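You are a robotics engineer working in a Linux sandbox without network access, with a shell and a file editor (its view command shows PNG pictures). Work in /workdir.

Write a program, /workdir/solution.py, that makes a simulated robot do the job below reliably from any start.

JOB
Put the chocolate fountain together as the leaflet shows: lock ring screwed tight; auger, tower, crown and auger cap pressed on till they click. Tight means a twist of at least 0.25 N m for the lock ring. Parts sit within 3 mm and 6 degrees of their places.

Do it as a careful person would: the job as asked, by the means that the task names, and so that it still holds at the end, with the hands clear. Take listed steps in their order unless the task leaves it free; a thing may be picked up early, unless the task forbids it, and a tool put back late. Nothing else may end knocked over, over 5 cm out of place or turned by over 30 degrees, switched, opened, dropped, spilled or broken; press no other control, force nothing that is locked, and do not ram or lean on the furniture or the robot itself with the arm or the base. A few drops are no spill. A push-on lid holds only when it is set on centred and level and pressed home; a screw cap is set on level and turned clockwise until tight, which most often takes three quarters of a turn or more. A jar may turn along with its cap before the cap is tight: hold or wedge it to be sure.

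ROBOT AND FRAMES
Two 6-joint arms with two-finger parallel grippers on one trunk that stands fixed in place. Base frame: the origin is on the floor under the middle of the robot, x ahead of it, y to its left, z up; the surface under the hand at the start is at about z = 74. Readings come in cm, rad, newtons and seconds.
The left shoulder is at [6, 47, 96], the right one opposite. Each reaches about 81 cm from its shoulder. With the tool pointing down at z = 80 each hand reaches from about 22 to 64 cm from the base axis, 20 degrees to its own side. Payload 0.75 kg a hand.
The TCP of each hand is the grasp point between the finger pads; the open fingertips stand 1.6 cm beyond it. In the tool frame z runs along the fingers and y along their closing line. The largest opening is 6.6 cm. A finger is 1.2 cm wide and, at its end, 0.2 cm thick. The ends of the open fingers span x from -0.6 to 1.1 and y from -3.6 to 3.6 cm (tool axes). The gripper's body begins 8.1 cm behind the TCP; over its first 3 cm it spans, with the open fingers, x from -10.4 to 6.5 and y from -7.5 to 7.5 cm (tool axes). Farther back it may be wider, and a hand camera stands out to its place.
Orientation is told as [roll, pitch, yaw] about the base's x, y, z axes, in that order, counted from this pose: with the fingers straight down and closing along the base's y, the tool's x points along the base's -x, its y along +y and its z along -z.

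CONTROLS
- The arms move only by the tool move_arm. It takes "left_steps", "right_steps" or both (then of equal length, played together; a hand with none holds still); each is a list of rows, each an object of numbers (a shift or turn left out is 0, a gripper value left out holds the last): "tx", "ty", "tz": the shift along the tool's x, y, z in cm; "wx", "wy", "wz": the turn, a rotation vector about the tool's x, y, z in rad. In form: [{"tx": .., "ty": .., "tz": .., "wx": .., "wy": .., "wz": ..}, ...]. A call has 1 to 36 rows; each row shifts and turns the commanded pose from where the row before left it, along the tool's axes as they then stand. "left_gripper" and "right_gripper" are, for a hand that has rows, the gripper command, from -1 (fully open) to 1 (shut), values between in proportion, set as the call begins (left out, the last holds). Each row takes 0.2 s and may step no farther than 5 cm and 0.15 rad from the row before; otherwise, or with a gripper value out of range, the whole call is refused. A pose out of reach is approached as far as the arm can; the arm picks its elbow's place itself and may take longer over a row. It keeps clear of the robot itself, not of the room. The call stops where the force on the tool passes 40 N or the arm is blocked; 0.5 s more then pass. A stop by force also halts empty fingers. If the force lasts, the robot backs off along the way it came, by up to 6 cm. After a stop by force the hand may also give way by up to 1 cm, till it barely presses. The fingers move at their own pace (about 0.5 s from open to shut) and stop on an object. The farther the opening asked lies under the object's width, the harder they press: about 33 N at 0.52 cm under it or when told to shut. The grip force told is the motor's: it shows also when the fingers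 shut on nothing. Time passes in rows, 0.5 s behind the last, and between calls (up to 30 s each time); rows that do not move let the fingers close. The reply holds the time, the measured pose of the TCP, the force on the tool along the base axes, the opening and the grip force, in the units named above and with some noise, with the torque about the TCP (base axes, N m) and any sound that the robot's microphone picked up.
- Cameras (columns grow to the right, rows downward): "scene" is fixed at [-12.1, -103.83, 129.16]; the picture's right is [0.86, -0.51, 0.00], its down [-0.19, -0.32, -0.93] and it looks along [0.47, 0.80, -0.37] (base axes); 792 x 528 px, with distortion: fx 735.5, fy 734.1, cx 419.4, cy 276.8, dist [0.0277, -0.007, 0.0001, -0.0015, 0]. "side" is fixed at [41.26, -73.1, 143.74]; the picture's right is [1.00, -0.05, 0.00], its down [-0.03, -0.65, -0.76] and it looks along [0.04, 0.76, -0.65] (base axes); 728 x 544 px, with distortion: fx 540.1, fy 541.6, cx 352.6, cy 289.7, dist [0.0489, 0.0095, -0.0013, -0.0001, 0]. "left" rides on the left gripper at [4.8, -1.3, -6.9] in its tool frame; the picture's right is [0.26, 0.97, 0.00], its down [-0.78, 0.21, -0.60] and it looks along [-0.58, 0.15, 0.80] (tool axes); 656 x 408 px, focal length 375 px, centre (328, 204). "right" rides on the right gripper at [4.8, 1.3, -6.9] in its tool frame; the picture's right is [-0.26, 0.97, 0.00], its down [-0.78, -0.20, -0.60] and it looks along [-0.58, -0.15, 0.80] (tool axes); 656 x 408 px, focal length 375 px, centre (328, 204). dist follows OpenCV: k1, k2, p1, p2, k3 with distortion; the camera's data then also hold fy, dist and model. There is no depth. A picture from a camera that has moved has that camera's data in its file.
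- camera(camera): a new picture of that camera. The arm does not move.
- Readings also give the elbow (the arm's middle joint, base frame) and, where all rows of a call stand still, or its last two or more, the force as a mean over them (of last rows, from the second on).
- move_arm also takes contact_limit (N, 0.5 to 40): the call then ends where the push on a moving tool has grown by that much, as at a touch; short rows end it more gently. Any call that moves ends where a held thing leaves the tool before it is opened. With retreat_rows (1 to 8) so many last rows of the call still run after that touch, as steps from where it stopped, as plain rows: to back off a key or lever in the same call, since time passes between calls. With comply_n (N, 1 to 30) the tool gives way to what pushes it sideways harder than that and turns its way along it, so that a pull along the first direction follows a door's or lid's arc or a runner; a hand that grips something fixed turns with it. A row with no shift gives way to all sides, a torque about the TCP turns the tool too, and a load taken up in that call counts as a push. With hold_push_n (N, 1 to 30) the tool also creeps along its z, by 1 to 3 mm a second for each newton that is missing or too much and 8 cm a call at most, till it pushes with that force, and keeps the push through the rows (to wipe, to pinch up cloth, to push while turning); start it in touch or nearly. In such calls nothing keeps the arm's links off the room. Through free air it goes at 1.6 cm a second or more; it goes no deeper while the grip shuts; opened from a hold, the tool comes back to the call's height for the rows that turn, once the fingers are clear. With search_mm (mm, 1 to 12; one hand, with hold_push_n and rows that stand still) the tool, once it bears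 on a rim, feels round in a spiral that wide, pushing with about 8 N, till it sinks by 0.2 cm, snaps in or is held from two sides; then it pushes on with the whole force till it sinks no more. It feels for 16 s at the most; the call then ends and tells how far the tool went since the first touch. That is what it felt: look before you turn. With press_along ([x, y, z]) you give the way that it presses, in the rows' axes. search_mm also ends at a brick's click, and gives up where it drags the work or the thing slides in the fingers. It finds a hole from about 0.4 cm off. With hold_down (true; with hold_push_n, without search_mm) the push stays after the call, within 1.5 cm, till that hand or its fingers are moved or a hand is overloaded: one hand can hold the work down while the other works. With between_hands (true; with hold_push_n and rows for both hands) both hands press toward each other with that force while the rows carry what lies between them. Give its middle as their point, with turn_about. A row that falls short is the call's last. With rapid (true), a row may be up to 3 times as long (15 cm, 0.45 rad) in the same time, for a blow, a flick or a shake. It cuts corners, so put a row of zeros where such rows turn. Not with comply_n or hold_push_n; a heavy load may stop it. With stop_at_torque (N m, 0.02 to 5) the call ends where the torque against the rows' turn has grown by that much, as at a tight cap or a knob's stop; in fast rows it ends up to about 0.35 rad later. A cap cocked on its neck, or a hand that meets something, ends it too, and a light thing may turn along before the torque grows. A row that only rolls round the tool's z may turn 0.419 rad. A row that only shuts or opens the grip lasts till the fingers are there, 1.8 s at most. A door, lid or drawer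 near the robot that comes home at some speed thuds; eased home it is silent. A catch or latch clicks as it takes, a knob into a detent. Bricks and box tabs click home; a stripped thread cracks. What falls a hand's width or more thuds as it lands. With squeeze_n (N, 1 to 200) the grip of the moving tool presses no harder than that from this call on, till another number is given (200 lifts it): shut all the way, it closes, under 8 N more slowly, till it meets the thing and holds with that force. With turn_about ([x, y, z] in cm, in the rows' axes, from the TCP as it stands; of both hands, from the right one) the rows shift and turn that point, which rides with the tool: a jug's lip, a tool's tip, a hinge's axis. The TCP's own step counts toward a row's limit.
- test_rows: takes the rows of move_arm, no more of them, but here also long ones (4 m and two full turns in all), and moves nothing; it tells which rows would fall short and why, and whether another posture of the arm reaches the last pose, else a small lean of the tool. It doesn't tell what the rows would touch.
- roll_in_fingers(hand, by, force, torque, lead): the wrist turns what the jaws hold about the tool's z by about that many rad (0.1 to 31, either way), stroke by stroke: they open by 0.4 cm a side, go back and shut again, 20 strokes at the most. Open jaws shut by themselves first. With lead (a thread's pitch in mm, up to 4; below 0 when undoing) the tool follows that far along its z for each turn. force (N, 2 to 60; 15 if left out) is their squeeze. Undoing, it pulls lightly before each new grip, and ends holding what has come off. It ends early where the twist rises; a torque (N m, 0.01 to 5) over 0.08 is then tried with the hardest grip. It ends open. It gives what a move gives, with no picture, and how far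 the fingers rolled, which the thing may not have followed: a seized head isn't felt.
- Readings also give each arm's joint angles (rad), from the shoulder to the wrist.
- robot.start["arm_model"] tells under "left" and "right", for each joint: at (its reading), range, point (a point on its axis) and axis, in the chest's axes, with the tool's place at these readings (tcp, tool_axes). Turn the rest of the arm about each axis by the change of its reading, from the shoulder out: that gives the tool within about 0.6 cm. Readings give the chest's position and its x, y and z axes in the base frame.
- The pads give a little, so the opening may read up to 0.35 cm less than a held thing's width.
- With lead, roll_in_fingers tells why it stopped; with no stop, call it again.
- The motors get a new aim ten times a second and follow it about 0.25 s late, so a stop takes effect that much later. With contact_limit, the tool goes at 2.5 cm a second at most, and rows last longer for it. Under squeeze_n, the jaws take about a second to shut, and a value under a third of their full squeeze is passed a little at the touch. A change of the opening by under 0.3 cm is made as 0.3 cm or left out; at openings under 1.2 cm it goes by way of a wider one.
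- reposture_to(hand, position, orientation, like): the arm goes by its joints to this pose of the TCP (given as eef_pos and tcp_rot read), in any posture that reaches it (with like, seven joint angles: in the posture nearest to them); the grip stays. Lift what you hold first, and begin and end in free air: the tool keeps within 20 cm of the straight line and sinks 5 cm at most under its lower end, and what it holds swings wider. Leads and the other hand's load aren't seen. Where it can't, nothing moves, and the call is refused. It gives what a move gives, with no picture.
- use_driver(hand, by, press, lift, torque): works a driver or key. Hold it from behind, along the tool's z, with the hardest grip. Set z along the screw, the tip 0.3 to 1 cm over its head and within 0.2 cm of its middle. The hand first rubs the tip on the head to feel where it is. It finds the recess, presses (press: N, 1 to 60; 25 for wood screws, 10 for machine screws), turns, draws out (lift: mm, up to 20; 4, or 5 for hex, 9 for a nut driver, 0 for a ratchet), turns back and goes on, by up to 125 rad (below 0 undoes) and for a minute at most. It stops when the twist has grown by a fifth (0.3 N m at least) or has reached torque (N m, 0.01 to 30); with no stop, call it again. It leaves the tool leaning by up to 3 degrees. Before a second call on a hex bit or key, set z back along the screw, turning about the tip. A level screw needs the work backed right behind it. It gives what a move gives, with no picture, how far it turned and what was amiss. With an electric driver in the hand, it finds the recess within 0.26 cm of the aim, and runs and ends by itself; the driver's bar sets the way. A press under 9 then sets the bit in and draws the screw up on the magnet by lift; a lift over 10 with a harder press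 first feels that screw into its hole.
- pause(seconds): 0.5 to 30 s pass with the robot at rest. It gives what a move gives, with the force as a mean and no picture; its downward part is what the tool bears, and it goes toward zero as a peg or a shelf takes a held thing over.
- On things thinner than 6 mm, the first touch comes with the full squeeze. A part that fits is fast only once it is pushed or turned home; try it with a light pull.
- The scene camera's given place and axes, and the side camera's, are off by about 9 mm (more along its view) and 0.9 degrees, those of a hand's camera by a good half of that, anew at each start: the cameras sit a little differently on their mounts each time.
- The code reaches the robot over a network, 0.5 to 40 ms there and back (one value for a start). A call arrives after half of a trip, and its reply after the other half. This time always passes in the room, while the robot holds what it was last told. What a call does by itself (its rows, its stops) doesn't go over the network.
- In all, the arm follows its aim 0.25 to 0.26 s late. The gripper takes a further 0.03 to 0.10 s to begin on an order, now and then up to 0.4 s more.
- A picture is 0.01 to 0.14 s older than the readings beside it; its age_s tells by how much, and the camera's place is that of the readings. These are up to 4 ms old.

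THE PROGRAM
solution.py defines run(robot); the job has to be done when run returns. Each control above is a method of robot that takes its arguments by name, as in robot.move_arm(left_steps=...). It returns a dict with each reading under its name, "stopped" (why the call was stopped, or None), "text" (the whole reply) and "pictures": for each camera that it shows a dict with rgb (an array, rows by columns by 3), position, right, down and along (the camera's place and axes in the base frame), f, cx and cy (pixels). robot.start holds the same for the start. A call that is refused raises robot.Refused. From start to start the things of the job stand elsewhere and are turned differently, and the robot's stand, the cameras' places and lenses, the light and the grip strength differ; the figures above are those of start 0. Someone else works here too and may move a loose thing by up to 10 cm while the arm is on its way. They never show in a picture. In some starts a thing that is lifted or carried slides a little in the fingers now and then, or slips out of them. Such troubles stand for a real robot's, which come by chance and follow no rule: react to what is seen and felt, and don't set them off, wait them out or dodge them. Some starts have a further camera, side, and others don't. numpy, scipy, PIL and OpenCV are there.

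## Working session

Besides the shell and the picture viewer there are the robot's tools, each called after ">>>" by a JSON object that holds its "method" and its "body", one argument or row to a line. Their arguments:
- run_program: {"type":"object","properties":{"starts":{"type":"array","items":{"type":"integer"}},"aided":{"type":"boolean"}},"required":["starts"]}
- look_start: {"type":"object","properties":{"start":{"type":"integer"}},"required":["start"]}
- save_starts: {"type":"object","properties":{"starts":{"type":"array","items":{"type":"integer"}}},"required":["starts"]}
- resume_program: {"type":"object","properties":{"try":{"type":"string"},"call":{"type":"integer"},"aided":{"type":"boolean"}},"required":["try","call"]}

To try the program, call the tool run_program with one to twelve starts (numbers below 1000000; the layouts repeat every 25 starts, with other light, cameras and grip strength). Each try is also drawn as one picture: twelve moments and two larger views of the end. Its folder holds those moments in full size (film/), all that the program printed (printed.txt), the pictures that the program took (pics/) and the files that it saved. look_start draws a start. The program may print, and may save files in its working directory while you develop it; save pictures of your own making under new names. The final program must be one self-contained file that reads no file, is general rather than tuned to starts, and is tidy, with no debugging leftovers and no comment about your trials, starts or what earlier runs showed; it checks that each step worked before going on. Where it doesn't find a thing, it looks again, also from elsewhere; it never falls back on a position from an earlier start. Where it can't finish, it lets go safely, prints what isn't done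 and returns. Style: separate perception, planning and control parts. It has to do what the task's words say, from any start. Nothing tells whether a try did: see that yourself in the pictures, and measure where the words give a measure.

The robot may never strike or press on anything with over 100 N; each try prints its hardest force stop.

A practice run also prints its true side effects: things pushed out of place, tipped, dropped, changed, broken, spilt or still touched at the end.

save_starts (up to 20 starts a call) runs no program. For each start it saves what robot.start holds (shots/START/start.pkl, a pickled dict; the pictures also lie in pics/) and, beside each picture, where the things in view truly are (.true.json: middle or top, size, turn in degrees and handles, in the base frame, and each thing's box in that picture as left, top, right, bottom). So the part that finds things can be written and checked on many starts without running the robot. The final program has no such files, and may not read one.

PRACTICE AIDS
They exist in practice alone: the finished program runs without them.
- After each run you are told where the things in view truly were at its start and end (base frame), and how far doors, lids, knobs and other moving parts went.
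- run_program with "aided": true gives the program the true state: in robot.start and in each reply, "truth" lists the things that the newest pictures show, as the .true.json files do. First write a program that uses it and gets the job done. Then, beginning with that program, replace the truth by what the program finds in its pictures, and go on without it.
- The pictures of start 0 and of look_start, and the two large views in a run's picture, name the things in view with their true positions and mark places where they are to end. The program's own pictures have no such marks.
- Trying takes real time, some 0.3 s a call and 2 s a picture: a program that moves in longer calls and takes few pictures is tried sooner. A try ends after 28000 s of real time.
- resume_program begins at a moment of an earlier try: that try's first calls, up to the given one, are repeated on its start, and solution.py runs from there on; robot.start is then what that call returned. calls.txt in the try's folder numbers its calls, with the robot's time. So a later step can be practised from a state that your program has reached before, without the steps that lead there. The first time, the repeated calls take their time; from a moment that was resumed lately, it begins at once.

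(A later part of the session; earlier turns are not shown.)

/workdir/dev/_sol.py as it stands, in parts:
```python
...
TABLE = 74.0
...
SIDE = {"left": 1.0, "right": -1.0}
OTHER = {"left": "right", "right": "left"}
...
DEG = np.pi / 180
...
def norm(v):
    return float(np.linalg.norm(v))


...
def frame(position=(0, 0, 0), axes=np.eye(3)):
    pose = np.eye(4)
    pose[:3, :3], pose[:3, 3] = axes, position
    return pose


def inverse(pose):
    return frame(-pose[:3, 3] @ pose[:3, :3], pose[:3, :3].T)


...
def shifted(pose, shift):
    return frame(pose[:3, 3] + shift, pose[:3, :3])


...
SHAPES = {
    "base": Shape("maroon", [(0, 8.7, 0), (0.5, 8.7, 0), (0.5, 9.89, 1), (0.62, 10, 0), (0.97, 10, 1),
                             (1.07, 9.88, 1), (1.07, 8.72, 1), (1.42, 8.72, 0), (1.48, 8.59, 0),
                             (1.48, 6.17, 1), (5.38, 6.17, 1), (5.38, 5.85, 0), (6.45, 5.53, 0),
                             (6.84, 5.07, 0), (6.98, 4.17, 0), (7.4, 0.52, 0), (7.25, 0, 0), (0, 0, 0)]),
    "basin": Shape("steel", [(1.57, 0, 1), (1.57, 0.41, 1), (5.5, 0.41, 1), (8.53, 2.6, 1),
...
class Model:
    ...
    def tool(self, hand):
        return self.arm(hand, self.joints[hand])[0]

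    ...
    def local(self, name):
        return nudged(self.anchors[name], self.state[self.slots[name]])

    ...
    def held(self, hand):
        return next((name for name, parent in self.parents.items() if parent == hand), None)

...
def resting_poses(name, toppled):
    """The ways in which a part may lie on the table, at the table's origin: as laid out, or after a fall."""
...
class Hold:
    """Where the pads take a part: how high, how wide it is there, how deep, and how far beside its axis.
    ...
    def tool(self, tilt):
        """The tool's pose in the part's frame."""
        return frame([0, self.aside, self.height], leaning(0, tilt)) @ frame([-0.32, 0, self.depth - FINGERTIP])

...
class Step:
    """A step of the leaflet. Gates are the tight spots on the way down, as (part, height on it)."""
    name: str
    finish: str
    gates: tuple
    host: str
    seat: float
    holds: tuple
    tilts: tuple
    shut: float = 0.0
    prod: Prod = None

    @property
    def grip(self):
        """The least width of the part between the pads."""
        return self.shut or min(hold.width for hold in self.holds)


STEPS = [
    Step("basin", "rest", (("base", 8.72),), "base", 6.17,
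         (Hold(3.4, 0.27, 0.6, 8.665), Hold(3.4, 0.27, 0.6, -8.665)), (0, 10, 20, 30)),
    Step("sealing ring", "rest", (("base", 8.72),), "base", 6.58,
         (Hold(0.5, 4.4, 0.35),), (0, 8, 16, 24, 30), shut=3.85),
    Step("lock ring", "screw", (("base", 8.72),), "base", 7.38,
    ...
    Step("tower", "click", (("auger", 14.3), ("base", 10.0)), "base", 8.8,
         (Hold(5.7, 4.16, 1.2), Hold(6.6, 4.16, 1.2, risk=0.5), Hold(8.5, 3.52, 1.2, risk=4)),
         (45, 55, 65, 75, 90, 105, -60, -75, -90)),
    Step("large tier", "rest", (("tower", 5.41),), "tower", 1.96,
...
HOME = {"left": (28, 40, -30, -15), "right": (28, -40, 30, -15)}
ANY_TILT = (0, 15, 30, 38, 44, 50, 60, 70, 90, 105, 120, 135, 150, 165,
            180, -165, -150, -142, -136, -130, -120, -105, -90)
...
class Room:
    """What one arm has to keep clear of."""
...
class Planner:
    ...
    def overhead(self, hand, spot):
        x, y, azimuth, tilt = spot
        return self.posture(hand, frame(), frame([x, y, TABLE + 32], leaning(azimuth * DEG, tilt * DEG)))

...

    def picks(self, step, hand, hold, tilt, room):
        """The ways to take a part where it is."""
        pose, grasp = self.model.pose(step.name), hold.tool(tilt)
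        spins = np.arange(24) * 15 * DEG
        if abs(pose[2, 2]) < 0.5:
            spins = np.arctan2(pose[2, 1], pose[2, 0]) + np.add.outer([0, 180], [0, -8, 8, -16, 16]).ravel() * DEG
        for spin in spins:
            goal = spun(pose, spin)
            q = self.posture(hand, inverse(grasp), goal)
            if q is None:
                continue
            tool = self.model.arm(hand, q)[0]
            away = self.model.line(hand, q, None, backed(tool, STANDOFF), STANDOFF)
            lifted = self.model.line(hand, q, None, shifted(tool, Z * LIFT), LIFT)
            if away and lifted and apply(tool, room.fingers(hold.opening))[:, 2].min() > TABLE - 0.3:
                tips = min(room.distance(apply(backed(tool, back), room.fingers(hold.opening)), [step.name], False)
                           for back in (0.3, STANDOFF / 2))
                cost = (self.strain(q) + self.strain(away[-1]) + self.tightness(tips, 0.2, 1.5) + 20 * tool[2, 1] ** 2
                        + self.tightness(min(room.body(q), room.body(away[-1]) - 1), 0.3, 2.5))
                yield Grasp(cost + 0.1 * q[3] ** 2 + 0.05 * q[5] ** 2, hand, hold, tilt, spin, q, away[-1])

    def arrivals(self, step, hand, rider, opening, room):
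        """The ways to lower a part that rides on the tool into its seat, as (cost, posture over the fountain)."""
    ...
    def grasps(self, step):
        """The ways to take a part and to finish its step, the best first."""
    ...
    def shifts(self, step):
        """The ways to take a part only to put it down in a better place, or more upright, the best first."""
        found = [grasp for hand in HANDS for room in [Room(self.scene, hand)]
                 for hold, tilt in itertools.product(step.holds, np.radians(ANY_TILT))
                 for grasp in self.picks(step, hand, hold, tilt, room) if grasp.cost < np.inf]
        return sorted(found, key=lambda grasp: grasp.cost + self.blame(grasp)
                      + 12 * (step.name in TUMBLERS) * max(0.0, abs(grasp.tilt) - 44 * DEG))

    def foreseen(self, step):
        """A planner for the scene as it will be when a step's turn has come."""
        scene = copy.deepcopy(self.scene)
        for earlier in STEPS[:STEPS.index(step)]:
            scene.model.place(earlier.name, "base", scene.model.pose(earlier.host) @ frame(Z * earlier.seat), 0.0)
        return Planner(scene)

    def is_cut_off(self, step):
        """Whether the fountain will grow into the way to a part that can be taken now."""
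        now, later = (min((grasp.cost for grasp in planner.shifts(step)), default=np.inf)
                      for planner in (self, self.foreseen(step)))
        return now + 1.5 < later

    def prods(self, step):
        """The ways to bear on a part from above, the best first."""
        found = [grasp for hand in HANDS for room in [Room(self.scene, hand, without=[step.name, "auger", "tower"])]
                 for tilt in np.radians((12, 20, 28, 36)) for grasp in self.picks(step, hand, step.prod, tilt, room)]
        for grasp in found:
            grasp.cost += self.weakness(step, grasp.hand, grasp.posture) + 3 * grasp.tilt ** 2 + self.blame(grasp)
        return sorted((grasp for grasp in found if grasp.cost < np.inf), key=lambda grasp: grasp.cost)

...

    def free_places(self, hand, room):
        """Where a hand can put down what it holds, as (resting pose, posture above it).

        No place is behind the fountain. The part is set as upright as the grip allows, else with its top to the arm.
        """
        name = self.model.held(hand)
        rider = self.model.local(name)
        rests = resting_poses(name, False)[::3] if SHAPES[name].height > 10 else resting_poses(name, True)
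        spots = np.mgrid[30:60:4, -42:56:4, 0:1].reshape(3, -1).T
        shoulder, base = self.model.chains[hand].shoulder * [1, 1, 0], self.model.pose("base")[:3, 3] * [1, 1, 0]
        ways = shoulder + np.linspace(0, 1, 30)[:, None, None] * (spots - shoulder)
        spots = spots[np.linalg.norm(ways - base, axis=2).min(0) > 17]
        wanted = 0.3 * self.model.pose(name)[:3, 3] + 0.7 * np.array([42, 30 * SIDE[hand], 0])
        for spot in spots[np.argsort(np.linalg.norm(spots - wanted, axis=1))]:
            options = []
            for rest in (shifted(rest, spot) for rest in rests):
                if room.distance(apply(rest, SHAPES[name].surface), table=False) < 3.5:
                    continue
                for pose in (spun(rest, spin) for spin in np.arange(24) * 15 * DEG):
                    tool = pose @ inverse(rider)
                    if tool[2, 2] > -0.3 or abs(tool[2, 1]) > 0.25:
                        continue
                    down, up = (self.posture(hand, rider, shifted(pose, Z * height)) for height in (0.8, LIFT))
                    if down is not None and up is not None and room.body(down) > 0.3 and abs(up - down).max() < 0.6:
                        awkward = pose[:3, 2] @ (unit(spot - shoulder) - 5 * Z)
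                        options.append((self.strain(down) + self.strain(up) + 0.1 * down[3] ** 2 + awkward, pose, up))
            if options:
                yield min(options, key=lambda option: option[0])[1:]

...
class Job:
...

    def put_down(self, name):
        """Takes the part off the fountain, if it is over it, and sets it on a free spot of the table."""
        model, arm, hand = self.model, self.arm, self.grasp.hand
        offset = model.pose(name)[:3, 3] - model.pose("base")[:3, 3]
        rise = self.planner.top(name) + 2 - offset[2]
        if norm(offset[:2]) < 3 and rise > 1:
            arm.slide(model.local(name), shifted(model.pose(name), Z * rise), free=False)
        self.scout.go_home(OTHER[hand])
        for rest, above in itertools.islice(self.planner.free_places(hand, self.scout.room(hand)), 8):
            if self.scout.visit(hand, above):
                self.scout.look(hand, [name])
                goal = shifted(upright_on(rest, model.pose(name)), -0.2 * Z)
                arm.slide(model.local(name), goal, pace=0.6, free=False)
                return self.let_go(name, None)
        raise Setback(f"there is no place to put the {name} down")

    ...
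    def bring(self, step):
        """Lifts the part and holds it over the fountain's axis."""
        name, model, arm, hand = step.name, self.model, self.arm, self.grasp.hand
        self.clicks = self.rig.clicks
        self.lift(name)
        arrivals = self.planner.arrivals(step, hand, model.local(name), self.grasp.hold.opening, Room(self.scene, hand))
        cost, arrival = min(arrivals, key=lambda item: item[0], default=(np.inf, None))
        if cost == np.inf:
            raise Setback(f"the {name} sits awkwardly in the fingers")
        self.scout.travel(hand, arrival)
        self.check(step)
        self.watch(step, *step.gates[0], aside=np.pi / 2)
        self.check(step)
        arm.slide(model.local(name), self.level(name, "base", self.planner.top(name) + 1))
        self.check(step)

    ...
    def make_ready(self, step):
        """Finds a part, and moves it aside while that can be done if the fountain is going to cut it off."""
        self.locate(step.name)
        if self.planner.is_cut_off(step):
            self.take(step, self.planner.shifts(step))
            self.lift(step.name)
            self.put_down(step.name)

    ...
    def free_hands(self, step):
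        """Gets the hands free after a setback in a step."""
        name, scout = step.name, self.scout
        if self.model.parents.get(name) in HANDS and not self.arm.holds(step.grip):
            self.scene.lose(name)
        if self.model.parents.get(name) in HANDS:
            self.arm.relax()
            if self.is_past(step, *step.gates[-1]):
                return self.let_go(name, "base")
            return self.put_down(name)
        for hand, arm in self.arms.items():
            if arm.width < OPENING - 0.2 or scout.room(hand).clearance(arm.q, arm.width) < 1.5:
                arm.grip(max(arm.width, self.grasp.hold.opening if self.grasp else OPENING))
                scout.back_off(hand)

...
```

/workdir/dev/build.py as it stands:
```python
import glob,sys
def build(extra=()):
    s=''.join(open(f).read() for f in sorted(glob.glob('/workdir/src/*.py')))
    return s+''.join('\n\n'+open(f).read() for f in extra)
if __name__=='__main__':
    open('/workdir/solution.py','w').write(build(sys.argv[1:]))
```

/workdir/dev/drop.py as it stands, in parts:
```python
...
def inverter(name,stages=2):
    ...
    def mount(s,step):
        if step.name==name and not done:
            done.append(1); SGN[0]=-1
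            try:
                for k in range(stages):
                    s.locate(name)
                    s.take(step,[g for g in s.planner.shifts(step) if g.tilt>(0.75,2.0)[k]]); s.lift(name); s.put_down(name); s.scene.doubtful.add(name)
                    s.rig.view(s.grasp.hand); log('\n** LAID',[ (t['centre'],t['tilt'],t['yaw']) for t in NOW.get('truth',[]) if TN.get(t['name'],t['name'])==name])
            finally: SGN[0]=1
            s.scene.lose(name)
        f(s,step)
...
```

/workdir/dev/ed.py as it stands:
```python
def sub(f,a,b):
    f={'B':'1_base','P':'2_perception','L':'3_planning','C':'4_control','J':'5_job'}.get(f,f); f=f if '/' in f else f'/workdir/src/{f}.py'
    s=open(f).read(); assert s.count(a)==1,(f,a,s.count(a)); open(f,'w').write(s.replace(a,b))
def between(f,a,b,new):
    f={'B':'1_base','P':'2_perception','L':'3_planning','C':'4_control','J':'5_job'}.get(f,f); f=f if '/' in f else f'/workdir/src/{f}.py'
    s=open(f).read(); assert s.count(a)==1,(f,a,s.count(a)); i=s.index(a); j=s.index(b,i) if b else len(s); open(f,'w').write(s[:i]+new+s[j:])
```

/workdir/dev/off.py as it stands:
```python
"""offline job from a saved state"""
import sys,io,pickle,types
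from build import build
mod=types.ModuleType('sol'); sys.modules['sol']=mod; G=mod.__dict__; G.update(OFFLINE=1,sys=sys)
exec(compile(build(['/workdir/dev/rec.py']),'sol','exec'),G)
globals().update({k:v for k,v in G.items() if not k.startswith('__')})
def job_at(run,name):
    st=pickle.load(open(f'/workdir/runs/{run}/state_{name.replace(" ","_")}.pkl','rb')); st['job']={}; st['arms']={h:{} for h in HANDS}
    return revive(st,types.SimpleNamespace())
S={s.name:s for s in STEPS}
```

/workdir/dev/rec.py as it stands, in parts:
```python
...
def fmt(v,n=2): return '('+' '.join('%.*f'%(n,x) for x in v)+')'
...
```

```bash
cd /workdir/dev; cat > /tmp/e1.py <<'EOF'
import sys; sys.path.insert(0,'/workdir/dev')
from ed import *
sub('L','''         (Hold(5.7, 4.16, 1.2), Hold(6.6, 4.16, 1.2, risk=0.5), Hold(8.5, 3.52, 1.2, risk=4)),
         (45, 55, 65, 75, 90, 105, -60, -75, -90)),''','''         (Hold(5.7, 4.16, 1.2), Hold(6.6, 4.16, 1.2, risk=0.5), Hold(8.5, 3.52, 1.2, risk=4)),
         (45, 55, 65, 75, 90, 105, -60, -75, -90), shifting=(Hold(2.8, 4.84, 1.2, risk=3),)),''')
sub('L','''    """A step of the leaflet. Gates are the tight spots on the way down, as (part, height on it)."""
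''','''    """A step of the leaflet.

    gates are the tight spots on the way down, as (part, height on it).
    shifting holds serve only to move the part about the table.
    """
''')
sub('L','''    prod: Prod = None

''','''    prod: Prod = None
    shifting: tuple = ()

''')
sub('L','''itertools.product(step.holds, np.radians(ANY_TILT))''','''itertools.product(step.holds + step.shifting, np.radians(ANY_TILT))''')
sub('L','''    def picks(self, step, hand, hold, tilt, room):
        """The ways to take a part where it is."""
        pose, grasp = self.model.pose(step.name), hold.tool(tilt)
''','''    def picks(self, step, hand, hold, tilt, room, pose=None):
        """The ways to take a part where it is, or at a given pose."""
        pose, grasp = self.model.pose(step.name) if pose is None else pose, hold.tool(tilt)
''')
between('L','''    def free_places(self, hand, room):''','''        for spot in spots[np.argsort''','''    def carries(self, step, hand):
        """The holds and tilts with which a hand can take a part into its seat."""
        room = Room(self.scene, hand, without=[step.name])
        return [(hold, tilt) for hold, tilt in itertools.product(step.holds, np.radians(step.tilts)) if any(
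            cost < np.inf for cost, _ in self.arrivals(step, hand, inverse(hold.tool(tilt)), hold.opening, room))]

    def next_places(self, step, hand, room):
        """Where a hand is to put a part down: for the other hand to take over, if it cannot reach the seat itself."""
        later, other = self.foreseen(step), OTHER[hand]
        if not later.carries(step, hand):
            carries, free = later.carries(step, other), Room(later.scene, other)
            for rest, above in itertools.islice(self.free_places(hand, room, MIDWAY), 40):
                if any(grasp.cost < 3 for carry in carries for grasp in self.picks(step, other, *carry, free, rest)):
                    yield rest, above
        own_side = np.array([42, 30 * SIDE[hand]])
        yield from self.free_places(hand, room, 0.3 * self.model.pose(step.name)[:2, 3] + 0.7 * own_side)

    def free_places(self, hand, room, wanted):
        """Where a hand can put down what it holds, as (resting pose, posture above it), from a wanted spot outward.

        No place is behind the fountain. The part is set as upright as the grip allows, else with its top to the arm.
        """
        name = self.model.held(hand)
        rider = self.model.local(name)
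        rests = resting_poses(name, False)[::3] if SHAPES[name].height > 10 else resting_poses(name, True)
        spots = np.mgrid[30:60:4, -42:56:4, 0:1].reshape(3, -1).T
        shoulder, base = self.model.chains[hand].shoulder * [1, 1, 0], self.model.pose("base")[:3, 3] * [1, 1, 0]
        ways = shoulder + np.linspace(0, 1, 30)[:, None, None] * (spots - shoulder)
        spots = spots[np.linalg.norm(ways - base, axis=2).min(0) > 17]
''')
sub('L','np.linalg.norm(spots - wanted, axis=1)','np.linalg.norm(spots[:, :2] - wanted, axis=1)')
sub('L','''ANY_TILT = (''','''MIDWAY = (33, 0)
ANY_TILT = (''')
sub('J','''    def put_down(self, name):
        """Takes the part off the fountain, if it is over it, and sets it on a free spot of the table."""
        model, arm, hand = self.model, self.arm, self.grasp.hand
''','''    def put_down(self, step):
        """Takes the part off the fountain, if it is over it, and sets it on a free spot of the table."""
        name, model, arm, hand = step.name, self.model, self.arm, self.grasp.hand
''')
sub('J','self.planner.free_places(hand, self.scout.room(hand))','self.planner.next_places(step, hand, self.scout.room(hand))')
sub('J','self.put_down(step.name)','self.put_down(step)')
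sub('J','return self.put_down(name)','return self.put_down(step)')
sub('J','''f"the {name} sits awkwardly in the fingers"''','''f"the {name} needs another grip to reach its seat"''')
EOF
python /tmp/e1.py; sed -i 's/s.put_down(name)/s.put_down(step)/' drop.py
cat > stress.py <<'EOF'
"""planning-level stress test on random layouts: stress.py first last"""
from off import *
import time,glob,json
def w(s): sys.stdout.write(s); sys.stdout.flush()
job=job_at('047_start18','basin'); m=job.model; sc=job.scene; P=job.planner
REG={'basin':((35,47),(20,46)),'sealing ring':((30,72),(0,58)),'large tier':((30,43),(-20,2)),'medium tier':((48,68),(-37,8)),'small tier':((30,69),(-38,-18)),
 'lock ring':((30,73),(3,54)),'auger':((38,65),(31,56)),'tower':((35,71),(-40,-18)),'crown':((30,73),(-40,9)),'auger cap':((28,68),(10,54))}
Z6=np.zeros((6,6))
def layout(rng):
    while True:
        b=rng.uniform((33,-4),(56,16)); L={'base':(b,9.0)}
        if norm(b-[6,-47])>76: continue
        for n,(xs,ys) in REG.items():
            r={'tower':7,'auger':4.5}.get(n,SHAPES[n].radius)
            for _ in range(200):
                p=np.array([rng.uniform(*xs),rng.uniform(*ys)])
                if all(norm(p-c)>r+k+2.5 for c,k in L.values()) and min(norm(p-[6,47]),norm(p-[6,-47]))<(70.5 if n=='tower' else 72): L[n]=(p,r); break
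        if len(L)==11: return L
def go(seed):
    rng=np.random.default_rng(seed); L=layout(rng); m.state[:]=0; m.parents.clear(); sc.fixed=[]; P.failures=[]
    t=sc.terrain; x,y=np.moveaxis(t.cells,2,0); t.heights[:]=0; ly=rng.uniform(0,18); lx=max(rng.uniform(72,78),max([p[0]+r+2 for p,r in L.values() if abs(p[1]-ly)<19+r]))
    t.heights[(x>lx)&(abs(y-ly)<19)]=26; t.heights[(abs(x-45)<12)&(y<-45)&(y>-62)]=6; t.field=None
    for n,(p,r) in L.items():
        m.place(n,None,frame([*p,TABLE+0.5*(n=='auger')]) if n!='tower' else shifted(resting_poses(n,False)[rng.integers(36)],[*p,0]),Z6)
    m.place('block',None,frame([*L['auger'][0],TABLE]),Z6)
    out=[f"{seed} base{fmt(L['base'][0],0)}"]
    def shift(step):
        n=step.name; g=P.shifts(step)
        if not g: out.append(f'!!{n} NOSHIFT at{fmt(m.pose(n)[:2,3],0)}{fmt(m.pose(n)[:2,2],1)}'); return False
        g=g[0]; was=m.pose(n); m.joints[g.hand]=g.posture; m.joints[OTHER[g.hand]]=P.overhead(OTHER[g.hand],HOME[OTHER[g.hand]])
        m.place(n,g.hand,m.tool(g.hand)@g.rider,Z6); t0=time.time()
        place=next(P.next_places(step,g.hand,Room(sc,g.hand,[m.joints[OTHER[g.hand]]])),None)
        if place is None: out.append(f'!!{n} NOPLACE'); m.place(n,None,was,Z6); return False
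        m.place(n,None,place[0],Z6); out.append(f'[{n} {g.hand[0]}{np.degrees(g.tilt):.0f}@{g.hold.height} c{g.cost:.0f} {fmt(was[:2,3],0)}->{fmt(place[0][:2,3],0)} {time.time()-t0:.0f}s]'); return g
    for step in STEPS:
        if P.is_cut_off(step): out.append('early'); shift(step)
    for step in STEPS:
        n=step.name
        for k in range(4):
            g=P.grasps(step)
            if g: break
            s=shift(step)
            if not s: break
            P.failures.append(s)
        if not g: out.append(f'!!{n} FAIL')
        elif g[0].cost>5: out.append(f'{n}:{g[0].hand[0]}{np.degrees(g[0].tilt):.0f}/c{g[0].cost:.0f}')
        m.place(n,'base',m.pose(step.host)@frame(Z*(step.seat+0.3)),Z6)
        if step.prod and not P.prods(step): out.append(f'!!{n} NOPROD')
        if step.finish=='screw' and not P.grasps(step): out.append(f'!!{n} NOSCREW')
        m.place(n,'base',m.pose(step.host)@frame(Z*step.seat),Z6); sc.fixed.append(n)
    w(' '.join(out)+'\n')
if __name__=='__main__':
    for seed in (range(int(sys.argv[1]),int(sys.argv[2])) if sys.argv[1]!='l' else map(int,sys.argv[2:])): go(seed)
EOF
export OMP_NUM_THREADS=1 OPENBLAS_NUM_THREADS=1; (timeout 560 python stress.py 0 100 > /tmp/st_a.txt 2>&1 &  timeout 560 python stress.py 100 200 > /tmp/st_b.txt 2>&1; wait); cat /tmp/st_a.txt /tmp/st_b.txt | grep -v "CUT OFF"
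```

```text
0 base(48 1)
1 base(45 15) [small tier r0@2.7 c0 (38 -33)->(34 -2) 0s] [crown r44@2.15 c0 (57 -2)->(34 -2) 0s]
2 base(39 2)
3 base(35 1)
4 base(55 6) [small tier r0@2.7 c0 (37 -26)->(34 -2) 0s]
5 base(52 12) [medium tier r15@3.1 c0 (56 -15)->(34 2) 0s] [small tier r0@2.7 c0 (56 -37)->(34 2) 0s] [crown r30@2.15 c0 (65 -24)->(34 2) 0s]
6 base(45 3)
7 base(47 14) early [sealing ring l30@0.5 c2 (63 27)->(54 42) 0s] [medium tier r0@3.1 c0 (53 -17)->(34 2) 0s] [small tier r38@2.7 c0 (69 -22)->(34 2) 0s] [crown r0@2.15 c0 (31 -31)->(34 2) 0s]
8 base(41 16)
9 base(53 2)
10 base(55 0) !!crown NOPROD !!auger cap NOPROD
11 base(36 6)
100 base(52 8)
101 base(55 3)
102 base(37 8)
103 base(40 0)
104 base(52 10) [small tier r0@2.7 c0 (44 -33)->(34 2) 0s] [crown r0@2.15 c0 (35 -38)->(34 2) 0s]
105 base(48 16) [medium tier r44@3.1 c0 (59 -4)->(38 -6) 0s] [small tier r0@2.7 c0 (38 -33)->(34 -6) 0s]
106 base(56 -3) [sealing ring l15@0.5 c0 (44 11)->(30 -2) 0s] !!tower NOSHIFT at(70 -14)(0.2 -1.0) !!tower FAIL !!auger cap NOPROD
107 base(48 6)
108 base(53 9) [small tier r0@2.7 c0 (46 -36)->(34 2) 0s] [crown r0@2.15 c0 (40 -22)->(34 2) 0s]
109 base(46 13)
110 base(54 6) [small tier r0@2.7 c0 (50 -33)->(34 2) 0s]
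111 base(37 -1) [sealing ring l38@0.5 c0 (62 6)->(50 22) 0s] [tower r105@5.7 c1 (58 -27)->(49 -24) 1s]
```

```bash
cd /workdir/dev; cat > /tmp/e2.py <<'EOF'
import sys; sys.path.insert(0,'/workdir/dev')
from ed import *
sub('L','''                 for tilt in np.radians((12, 20, 28, 36)) for grasp in self.picks(step, hand, step.prod, tilt, room)]''',
'''                 for tilt in np.radians((12, 20, 28, 36, 43, 49))
                 for grasp in self.picks(step, hand, step.prod, tilt, room)]''')
sub('L','''            spins = np.arctan2(pose[2, 1], pose[2, 0]) + np.add.outer([0, 180], [0, -8, 8, -16, 16]).ravel() * DEG''',
'''            spins = np.arctan2(pose[2, 1], pose[2, 0]) + np.add.outer([0, 180], range(-24, 25, 8)).ravel() * DEG''')
EOF
python /tmp/e2.py; export OMP_NUM_THREADS=1 OPENBLAS_NUM_THREADS=1; python stress.py l 10 & python stress.py l 106; wait
cat > h3.py <<'EOF'
from off import *
import glob
w=sys.stdout.write
for run in sorted(glob.glob('/workdir/runs/04[12]_*')):
    run=run.split('/')[-1]; o=[]
    for n in ('crown','auger cap'):
        try: job=job_at(run,n)
        except Exception: continue
        P=job.planner; m=job.model; step=S[n]; m.place(n,'base',m.pose(step.host)@frame(Z*(step.seat+0.3)),np.zeros((6,6)))
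        g=P.prods(step); h=[x for x in g if x.tilt<40*DEG]
        o.append('%s%.0f/%.1f (%s)'%(g[0].hand[0],np.degrees(g[0].tilt),g[0].cost,'%.1f'%h[0].cost if h else '-'))
    w(f"{run} {fmt(m.pose('base')[:2,3],0)} {o}\n")
EOF
python h3.py; python build.py rec.py
```

```text
106 base(56 -3) [sealing ring l15@0.5 c0 (44 11)->(30 -2) 0s] !!tower NOSHIFT at(70 -14)(0.2 -1.0) !!tower FAIL
10 base(55 0)
041_start63 (42 6) ['l12/0.1 (0.1)', 'l20/0.4 (0.4)']
041_start64 (41 5) ['l12/0.1 (0.1)', 'l12/0.3 (0.3)']
041_start75 (46 5) ['l20/0.4 (0.4)', 'l20/0.5 (0.5)']
041_start76 (35 4) ['l12/0.1 (0.1)', 'l12/0.1 (0.1)']
041_start77 (51 6) ['l28/0.7 (0.7)', 'l28/0.7 (0.7)']
041_start78 (46 9) ['l12/0.2 (0.2)', 'l20/0.4 (0.4)']
041_start79 (38 5) ['l12/0.1 (0.1)', 'l12/0.1 (0.1)']
041_start80 (39 13) ['l12/0.1 (0.1)', 'l12/0.1 (0.1)']
041_start81 (47 7) ['l20/0.4 (0.4)', 'l20/0.4 (0.4)']
041_start82 (42 5) ['l12/0.3 (0.3)', 'l20/0.4 (0.4)']
042_start101 (35 4) ['l12/0.1 (0.1)', 'l12/0.1 (0.1)']
042_start104 (38 5) ['l12/0.1 (0.1)', 'l12/0.1 (0.1)']
042_start105 (39 12) ['l12/0.1 (0.1)', 'l12/0.1 (0.1)']
042_start83 (52 6) ['l28/0.8 (0.8)', 'l28/0.7 (0.7)']
042_start84 (37 7) ['l12/0.1 (0.1)', 'l12/0.1 (0.1)']
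042_start85 (35 8) ['l12/0.1 (0.1)', 'l12/0.1 (0.1)']
042_start86 (52 0) ['r36/1.2 (1.2)', 'l36/1.2 (1.2)']
042_start87 (44 14) ['l12/0.1 (0.1)', 'l12/0.1 (0.1)']
042_start88 (44 14) []
042_start89 (41 6) ['l12/0.1 (0.1)', 'l12/0.3 (0.3)']
```

>>> {"method": "run_program", "body": {
  "starts": [18,19,20,21,22,24,16,15],
  "aided": true
}}

```text
start 18: the program ran to its end; ended at 842 s after 782 calls; force stops 0; side effects: none; picture: runs/049_start18/film.png
truly, at the start (base frame, cm): fountain base middle [53.0, 9.7, 79.0], turned 29.0 degrees; fountain basin middle [41.3, 38.0, 76.0], turned -93.0 degrees; sealing ring middle [59.2, 24.5, 74.4], turned 93.0 degrees; large tier middle [42.0, -13.4, 75.8], turned 108.0 degrees; medium tier middle [62.6, -7.4, 75.5], turned 90.0 degrees; small tier middle [35.3, -29.3, 75.3], turned 167.0 degrees; lock ring middle [36.2, 8.4, 74.7], turned -67.0 degrees; auger middle [60.0, 49.1, 82.8], turned 101.0 degrees; fountain tower middle [64.7, -23.1, 76.2], turned 87.0 degrees; fountain crown middle [56.9, -18.7, 75.3], turned -1.0 degrees; auger cap middle [47.5, 50.4, 74.9], turned -109.0 degrees; basket slat middle [48.5, -50.3, 76.4], turned 0.0 degrees; basket slat middle [48.5, -47.1, 76.4], turned 0.0 degrees; basket slat middle [48.5, -43.9, 76.4], turned 0.0 degrees; slat block middle [48.5, -45.5, 74.9], turned -90.0 degrees; basket slat middle [48.5, -40.7, 76.4], turned 0.0 degrees
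truly, at the end (base frame, cm): fountain base middle [52.9, 9.7, 79.0], turned 28.0 degrees; fountain basin middle [52.8, 9.7, 82.2], turned -111.0 degrees; sealing ring middle [52.8, 9.7, 81.0], turned 114.0 degrees; large tier middle [52.8, 9.8, 86.5], turned 126.0 degrees; medium tier middle [52.9, 9.7, 90.2], turned 152.0 degrees; small tier middle [52.9, 9.7, 93.7], turned 57.0 degrees; lock ring middle [52.9, 9.7, 82.1], turned -92.0 degrees; auger middle [52.9, 9.7, 90.9], turned 58.0 degrees; fountain tower middle [52.9, 9.7, 89.6], turned -98.0 degrees; fountain crown middle [52.9, 9.7, 96.7], turned 44.0 degrees; auger cap middle [52.9, 9.7, 99.1], turned -156.0 degrees; basket slat middle [48.5, -40.7, 76.4], turned 0.0 degrees; basket slat middle [48.5, -43.9, 76.4], turned 0.0 degrees; basket slat middle [48.5, -47.1, 76.4], turned 0.0 degrees; basket slat middle [48.5, -50.3, 76.4], turned 0.0 degrees; slat block middle [48.5, -45.5, 74.9], turned -90.0 degrees
medium tier: the medium tier needs another grip to reach its seat
small tier: the small tier needs another grip to reach its seat
crown: the crown has slipped out of the fingers
crown: the crown needs another grip to reach its seat
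The fountain is put together.

start 19: the program ran to its end; ended at 730 s after 725 calls; force stops 0; side effects: none; picture: runs/049_start19/film.png
truly, at the start (base frame, cm): fountain base middle [53.8, 7.2, 79.0], turned 103.0 degrees; fountain basin middle [36.5, 44.7, 76.0], turned 104.0 degrees; sealing ring middle [51.6, 24.9, 74.4], turned -144.0 degrees; large tier middle [35.2, -4.9, 75.8], turned 95.0 degrees; medium tier middle [50.3, -15.9, 75.5], turned -76.0 degrees; small tier middle [35.9, -21.2, 75.3], turned 157.0 degrees; lock ring middle [36.0, 9.2, 74.7], turned -71.0 degrees; auger middle [54.0, 41.4, 82.8], turned 104.0 degrees; fountain tower middle [69.7, -19.8, 76.2], turned -25.0 degrees; fountain crown middle [41.4, -36.9, 75.3], turned 178.0 degrees; auger cap middle [28.9, 17.1, 74.9], turned -71.0 degrees; auger block middle [54.0, 41.4, 74.9], turned -76.0 degrees; fountain leaflet middle [75.6, 14.3, 87.3], turned -93.0 degrees
truly, at the end (base frame, cm): fountain base middle [53.3, 7.1, 79.0], turned 101.0 degrees; fountain basin middle [53.3, 7.2, 82.2], turned 69.0 degrees; sealing ring middle [53.3, 7.2, 81.0], turned -153.0 degrees; large tier middle [53.4, 7.1, 86.5], turned 129.0 degrees; medium tier middle [53.3, 7.2, 90.2], turned -73.0 degrees; small tier middle [53.3, 7.1, 93.7], turned -154.0 degrees; lock ring middle [53.3, 7.1, 82.1], turned -91.0 degrees; auger middle [53.3, 7.1, 90.9], turned 64.0 degrees; fountain tower middle [53.3, 7.1, 89.6], turned -149.0 degrees; fountain crown middle [53.3, 7.1, 96.7], turned -137.0 degrees; auger cap middle [53.3, 7.1, 99.1], turned 41.0 degrees; basket slat middle [43.5, -45.7, 76.4], turned 0.0 degrees; basket slat middle [43.5, -48.9, 76.4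], turned 0.0 degrees; basket slat middle [43.5, -52.1, 76.4], turned 0.0 degrees; slat block middle [43.5, -50.5, 74.9], turned -90.0 degrees; basket slat middle [43.5, -55.3, 76.4], turned 0.0 degrees
tower: the tower needs another grip to reach its seat
small tier: the small tier needs another grip to reach its seat
The fountain is put together.

start 20: the program ran to its end; ended at 724 s after 682 calls; force stops 0; side effects: none; picture: runs/049_start20/film.png
truly, at the start (base frame, cm): fountain base middle [48.8, 12.1, 79.0], turned -83.0 degrees; fountain basin middle [38.9, 32.4, 76.0], turned 89.0 degrees; sealing ring middle [66.3, 36.2, 74.4], turned -19.0 degrees; large tier middle [36.0, -6.6, 75.8], turned 100.0 degrees; medium tier middle [54.4, -5.7, 75.5], turned -11.0 degrees; small tier middle [30.5, -22.7, 75.3], turned 4.0 degrees; lock ring middle [46.0, 52.4, 74.7], turned 155.0 degrees; auger middle [58.7, 44.6, 82.8], turned 107.0 degrees; fountain tower middle [49.8, -23.6, 76.2], turned 79.0 degrees; fountain crown middle [33.4, 7.1, 75.3], turned -62.0 degrees; auger cap middle [28.4, 45.4, 74.9], turned -1.0 degrees; auger block middle [58.7, 44.6, 74.9], turned -73.0 degrees
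truly, at the end (base frame, cm): fountain base middle [48.6, 12.1, 79.0], turned -83.0 degrees; fountain basin middle [48.7, 12.1, 82.2], turned 63.0 degrees; sealing ring middle [48.7, 12.1, 81.0], turned -88.0 degrees; large tier middle [48.7, 12.0, 86.5], turned 109.0 degrees; medium tier middle [48.6, 12.1, 90.2], turned -3.0 degrees; small tier middle [48.7, 12.1, 93.7], turned 114.0 degrees; lock ring middle [48.6, 12.1, 82.1], turned 94.0 degrees; auger middle [48.6, 12.1, 90.9], turned 66.0 degrees; fountain tower middle [48.6, 12.1, 89.6], turned -123.0 degrees; fountain crown middle [48.6, 12.1, 96.7], turned -73.0 degrees; auger cap middle [48.6, 12.1, 99.1], turned 94.0 degrees; basket slat middle [43.5, -40.7, 76.4], turned 0.0 degrees; basket slat middle [43.5, -43.9, 76.4], turned 0.0 degrees; basket slat middle [43.5, -47.1, 76.4], turned 0.0 degrees; basket slat middle [43.5, -50.3, 76.4], turned 0.0 degrees; slat block middle [43.5, -45.5, 74.9], turned -90.0 degrees
lock ring: the lock ring is not where it was
large tier: the large tier has slipped out of the fingers
small tier: the small tier needs another grip to reach its seat
The fountain is put together.

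start 21: the program ran to its end; ended at 729 s after 738 calls; force stops 0; side effects: none; picture: runs/049_start21/film.png
truly, at the start (base frame, cm): fountain base middle [52.9, 1.1, 79.0], turned -4.0 degrees; fountain basin middle [39.6, 24.7, 76.0], turned -24.0 degrees; sealing ring middle [56.6, 17.8, 74.4], turned -39.0 degrees; large tier middle [35.2, -7.6, 75.8], turned 88.0 degrees; medium tier middle [63.5, -35.5, 75.5], turned -107.0 degrees; small tier middle [38.4, -35.1, 75.3], turned 125.0 degrees; lock ring middle [69.3, 36.3, 74.7], turned -98.0 degrees; auger middle [51.6, 42.8, 82.8], turned 73.0 degrees; fountain tower middle [52.4, -23.7, 76.2], turned -6.0 degrees; fountain crown middle [30.7, -22.5, 75.3], turned -14.0 degrees; auger cap middle [44.0, 42.8, 74.9], turned -67.0 degrees; auger block middle [51.6, 42.8, 74.9], turned -107.0 degrees
truly, at the end (base frame, cm): fountain base middle [52.3, 1.0, 79.0], turned -5.0 degrees; fountain basin middle [52.3, 1.1, 82.2], turned -32.0 degrees; sealing ring middle [52.4, 1.1, 81.0], turned -40.0 degrees; large tier middle [52.4, 1.0, 86.5], turned 117.0 degrees; medium tier middle [52.3, 1.1, 90.2], turned -60.0 degrees; small tier middle [52.3, 1.0, 93.7], turned 158.0 degrees; lock ring middle [52.3, 1.0, 82.1], turned -136.0 degrees; auger middle [52.3, 1.0, 90.9], turned 29.0 degrees; fountain tower middle [52.3, 1.0, 89.6], turned -122.0 degrees; fountain crown middle [52.3, 1.0, 96.7], turned -59.0 degrees; auger cap middle [52.3, 1.0, 99.1], turned -113.0 degrees; basket slat middle [43.5, -45.7, 76.4], turned 0.0 degrees; basket slat middle [43.5, -48.9, 76.4], turned 0.0 degrees; basket slat middle [43.5, -52.1, 76.4], turned 0.0 degrees; slat block middle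 [43.5, -50.5, 74.9], turned -90.0 degrees; basket slat middle [43.5, -55.3, 76.4], turned 0.0 degrees
sealing ring: the left hand has lost its load
The fountain is put together.

start 22: the program ran to its end; ended at 686 s after 669 calls; force stops 0; side effects: none; picture: runs/049_start22/film.png
truly, at the start (base frame, cm): fountain base middle [38.6, 6.8, 79.0], turned -109.0 degrees; fountain basin middle [36.5, 30.2, 76.0], turned 88.0 degrees; sealing ring middle [53.3, 21.4, 74.4], turned 145.0 degrees; large tier middle [35.1, -16.2, 75.8], turned 12.0 degrees; medium tier middle [54.8, -14.6, 75.5], turned 95.0 degrees; small tier middle [44.4, -31.3, 75.3], turned -115.0 degrees; lock ring middle [33.6, 49.9, 74.7], turned -14.0 degrees; auger middle [50.4, 39.7, 82.8], turned 82.0 degrees; fountain tower middle [70.3, -22.8, 76.2], turned 12.0 degrees; fountain crown middle [53.1, 5.7, 75.3], turned 93.0 degrees; auger cap middle [53.4, 30.7, 74.9], turned -37.0 degrees; auger block middle [50.4, 39.7, 74.9], turned -98.0 degrees
truly, at the end (base frame, cm): fountain base middle [38.7, 6.8, 79.0], turned -114.0 degrees; fountain basin middle [38.7, 6.9, 82.2], turned 55.0 degrees; sealing ring middle [38.7, 6.9, 81.0], turned 106.0 degrees; large tier middle [38.7, 6.9, 86.5], turned -5.0 degrees; medium tier middle [38.7, 6.9, 90.2], turned 123.0 degrees; small tier middle [38.7, 6.8, 93.7], turned -71.0 degrees; lock ring middle [38.7, 6.8, 82.1], turned -84.0 degrees; auger middle [38.7, 6.8, 90.9], turned 35.0 degrees; fountain tower middle [38.7, 6.8, 89.6], turned -107.0 degrees; fountain crown middle [38.7, 6.8, 96.7], turned 132.0 degrees; auger cap middle [38.7, 6.8, 99.1], turned -84.0 degrees; basket slat middle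 [43.5, -45.7, 76.4], turned 0.0 degrees; basket slat middle [43.5, -48.9, 76.4], turned 0.0 degrees; basket slat middle [43.5, -52.1, 76.4], turned 0.0 degrees; slat block middle [43.5, -50.5, 74.9], turned -90.0 degrees; basket slat middle [43.5, -55.3, 76.4], turned 0.0 degrees
tower: the tower needs another grip to reach its seat
The fountain is put together.

start 24: the program ran to its end; ended at 668 s after 642 calls; force stops 0; side effects: none; picture: runs/049_start24/film.png
truly, at the start (base frame, cm): fountain base middle [35.2, 13.0, 79.0], turned 179.0 degrees; fountain basin middle [46.6, 33.9, 76.0], turned 92.0 degrees; sealing ring middle [61.2, 35.3, 74.4], turned 17.0 degrees; large tier middle [36.3, -5.8, 75.8], turned 107.0 degrees; medium tier middle [53.1, -5.7, 75.5], turned -97.0 degrees; small tier middle [35.8, -25.3, 75.3], turned 9.0 degrees; lock ring middle [48.5, 16.3, 74.7], turned 170.0 degrees; auger middle [47.3, 55.2, 82.8], turned 60.0 degrees; fountain tower middle [53.3, -22.5, 76.2], turned 64.0 degrees; fountain crown middle [55.5, 7.4, 75.3], turned -88.0 degrees; auger cap middle [66.5, 51.8, 74.9], turned 117.0 degrees; auger block middle [47.3, 55.2, 74.9], turned -120.0 degrees; basket slat middle [43.5, -35.7, 76.4], turned 0.0 degrees; fountain leaflet middle [78.9, 16.4, 87.3], turned -85.0 degrees; basket slat middle [43.5, -38.9, 76.4], turned 0.0 degrees
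truly, at the end (base frame, cm): fountain base middle [35.1, 12.9, 79.0], turned 178.0 degrees; fountain basin middle [35.0, 12.9, 82.2], turned 60.0 degrees; sealing ring middle [35.1, 13.0, 81.0], turned -25.0 degrees; large tier middle [35.0, 12.9, 86.5], turned 111.0 degrees; medium tier middle [35.1, 12.9, 90.2], turned -77.0 degrees; small tier middle [35.0, 12.9, 93.7], turned 149.0 degrees; lock ring middle [35.1, 12.9, 82.1], turned -112.0 degrees; auger middle [35.1, 12.9, 90.9], turned -3.0 degrees; fountain tower middle [35.1, 12.9, 89.6], turned -106.0 degrees; fountain crown middle [35.1, 12.9, 96.7], turned -75.0 degrees; auger cap middle [35.1, 12.9, 99.1], turned 67.0 degrees; basket slat middle [43.5, -38.9, 76.4], turned 0.0 degrees; basket slat middle [43.5, -42.1, 76.4], turned 0.0 degrees; basket slat middle [43.5, -35.7, 76.4], turned 0.0 degrees; basket slat middle [43.5, -45.3, 76.4], turned 0.0 degrees; slat block middle [43.5, -40.5, 74.9], turned -90.0 degrees
crown: the left hand has lost its load
The fountain is put together.

start 16: the program ran to its end; ended at 695 s after 673 calls; force stops 0; side effects: none; picture: runs/049_start16/film.png
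truly, at the start (base frame, cm): fountain base middle [50.8, 8.5, 79.0], turned 7.0 degrees; fountain basin middle [37.0, 31.0, 76.0], turned 80.0 degrees; sealing ring middle [51.9, 33.0, 74.4], turned -147.0 degrees; large tier middle [34.0, -16.0, 75.8], turned 99.0 degrees; medium tier middle [51.0, -9.3, 75.5], turned 9.0 degrees; small tier middle [38.1, -36.2, 75.3], turned -11.0 degrees; lock ring middle [56.8, 41.7, 74.7], turned -162.0 degrees; auger middle [47.7, 46.2, 82.8], turned 78.0 degrees; fountain tower middle [48.7, -30.7, 76.2], turned 89.0 degrees; fountain crown middle [35.9, -1.8, 75.3], turned 67.0 degrees; auger cap middle [32.4, 12.8, 74.9], turned -1.0 degrees
truly, at the end (base frame, cm): fountain base middle [50.6, 8.6, 79.0], turned 6.0 degrees; fountain basin middle [50.6, 8.5, 82.2], turned 115.0 degrees; sealing ring middle [50.6, 8.6, 81.0], turned -155.0 degrees; large tier middle [50.5, 8.6, 86.5], turned 59.0 degrees; medium tier middle [50.5, 8.6, 90.2], turned 15.0 degrees; small tier middle [50.6, 8.6, 93.7], turned 143.0 degrees; lock ring middle [50.6, 8.6, 82.1], turned 57.0 degrees; auger middle [50.6, 8.6, 90.9], turned 39.0 degrees; fountain tower middle [50.6, 8.6, 89.6], turned -129.0 degrees; fountain crown middle [50.6, 8.6, 96.7], turned 86.0 degrees; auger cap middle [50.6, 8.6, 99.1], turned 26.0 degrees; basket slat middle [43.5, -45.7, 76.4], turned 0.0 degrees; basket slat middle [43.5, -48.9, 76.4], turned 0.0 degrees; basket slat middle [43.5, -52.1, 76.4], turned 0.0 degrees; slat block middle [43.5, -50.5, 74.9], turned -90.0 degrees; basket slat middle [43.5, -55.3, 76.4], turned 0.0 degrees
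crown: the left hand has lost its load
The fountain is put together.

start 15: the program ran to its end; ended at 717 s after 711 calls; force stops 0; side effects: none; picture: runs/049_start15/film.png
truly, at the start (base frame, cm): fountain base middle [54.2, -1.8, 79.0], turned -93.0 degrees; fountain basin middle [44.9, 21.1, 76.0], turned 73.0 degrees; sealing ring middle [34.7, 2.1, 74.4], turned -30.0 degrees; large tier middle [34.7, -15.6, 75.8], turned -74.0 degrees; medium tier middle [66.8, -27.2, 75.5], turned 39.0 degrees; small tier middle [32.5, -31.3, 75.3], turned -80.0 degrees; lock ring middle [55.3, 43.4, 74.7], turned 117.0 degrees; auger middle [47.1, 40.8, 82.8], turned 83.0 degrees; fountain tower middle [49.5, -36.2, 76.2], turned 1.0 degrees; fountain crown middle [50.8, -16.1, 75.3], turned 80.0 degrees; auger cap middle [35.3, 40.6, 74.9], turned -73.0 degrees; auger block middle [47.1, 40.8, 74.9], turned -97.0 degrees; fountain leaflet middle [80.0, 7.7, 87.3], turned -91.0 degrees
truly, at the end (base frame, cm): fountain base middle [54.3, -1.9, 79.0], turned -91.0 degrees; fountain basin middle [54.2, -1.9, 82.2], turned 55.0 degrees; sealing ring middle [54.3, -1.9, 81.0], turned -48.0 degrees; large tier middle [54.3, -1.9, 86.5], turned -106.0 degrees; medium tier middle [54.3, -1.9, 90.2], turned 64.0 degrees; small tier middle [54.3, -1.9, 93.7], turned 53.0 degrees; lock ring middle [54.3, -1.9, 82.1], turned -175.0 degrees; auger middle [54.3, -1.9, 90.9], turned 52.0 degrees; fountain tower middle [54.3, -1.9, 89.6], turned -136.0 degrees; fountain crown middle [54.3, -1.9, 96.7], turned 93.0 degrees; auger cap middle [54.3, -1.9, 99.1], turned 136.0 degrees; basket slat middle [43.5, -45.7, 76.4], turned 0.0 degrees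; basket slat middle [43.5, -48.9, 76.4], turned 0.0 degrees; basket slat middle [43.5, -52.1, 76.4], turned 0.0 degrees; slat block middle [43.5, -50.5, 74.9], turned -90.0 degrees; auger block middle [47.1, 40.8, 74.9], turned -97.0 degrees
The fountain is put together.
```

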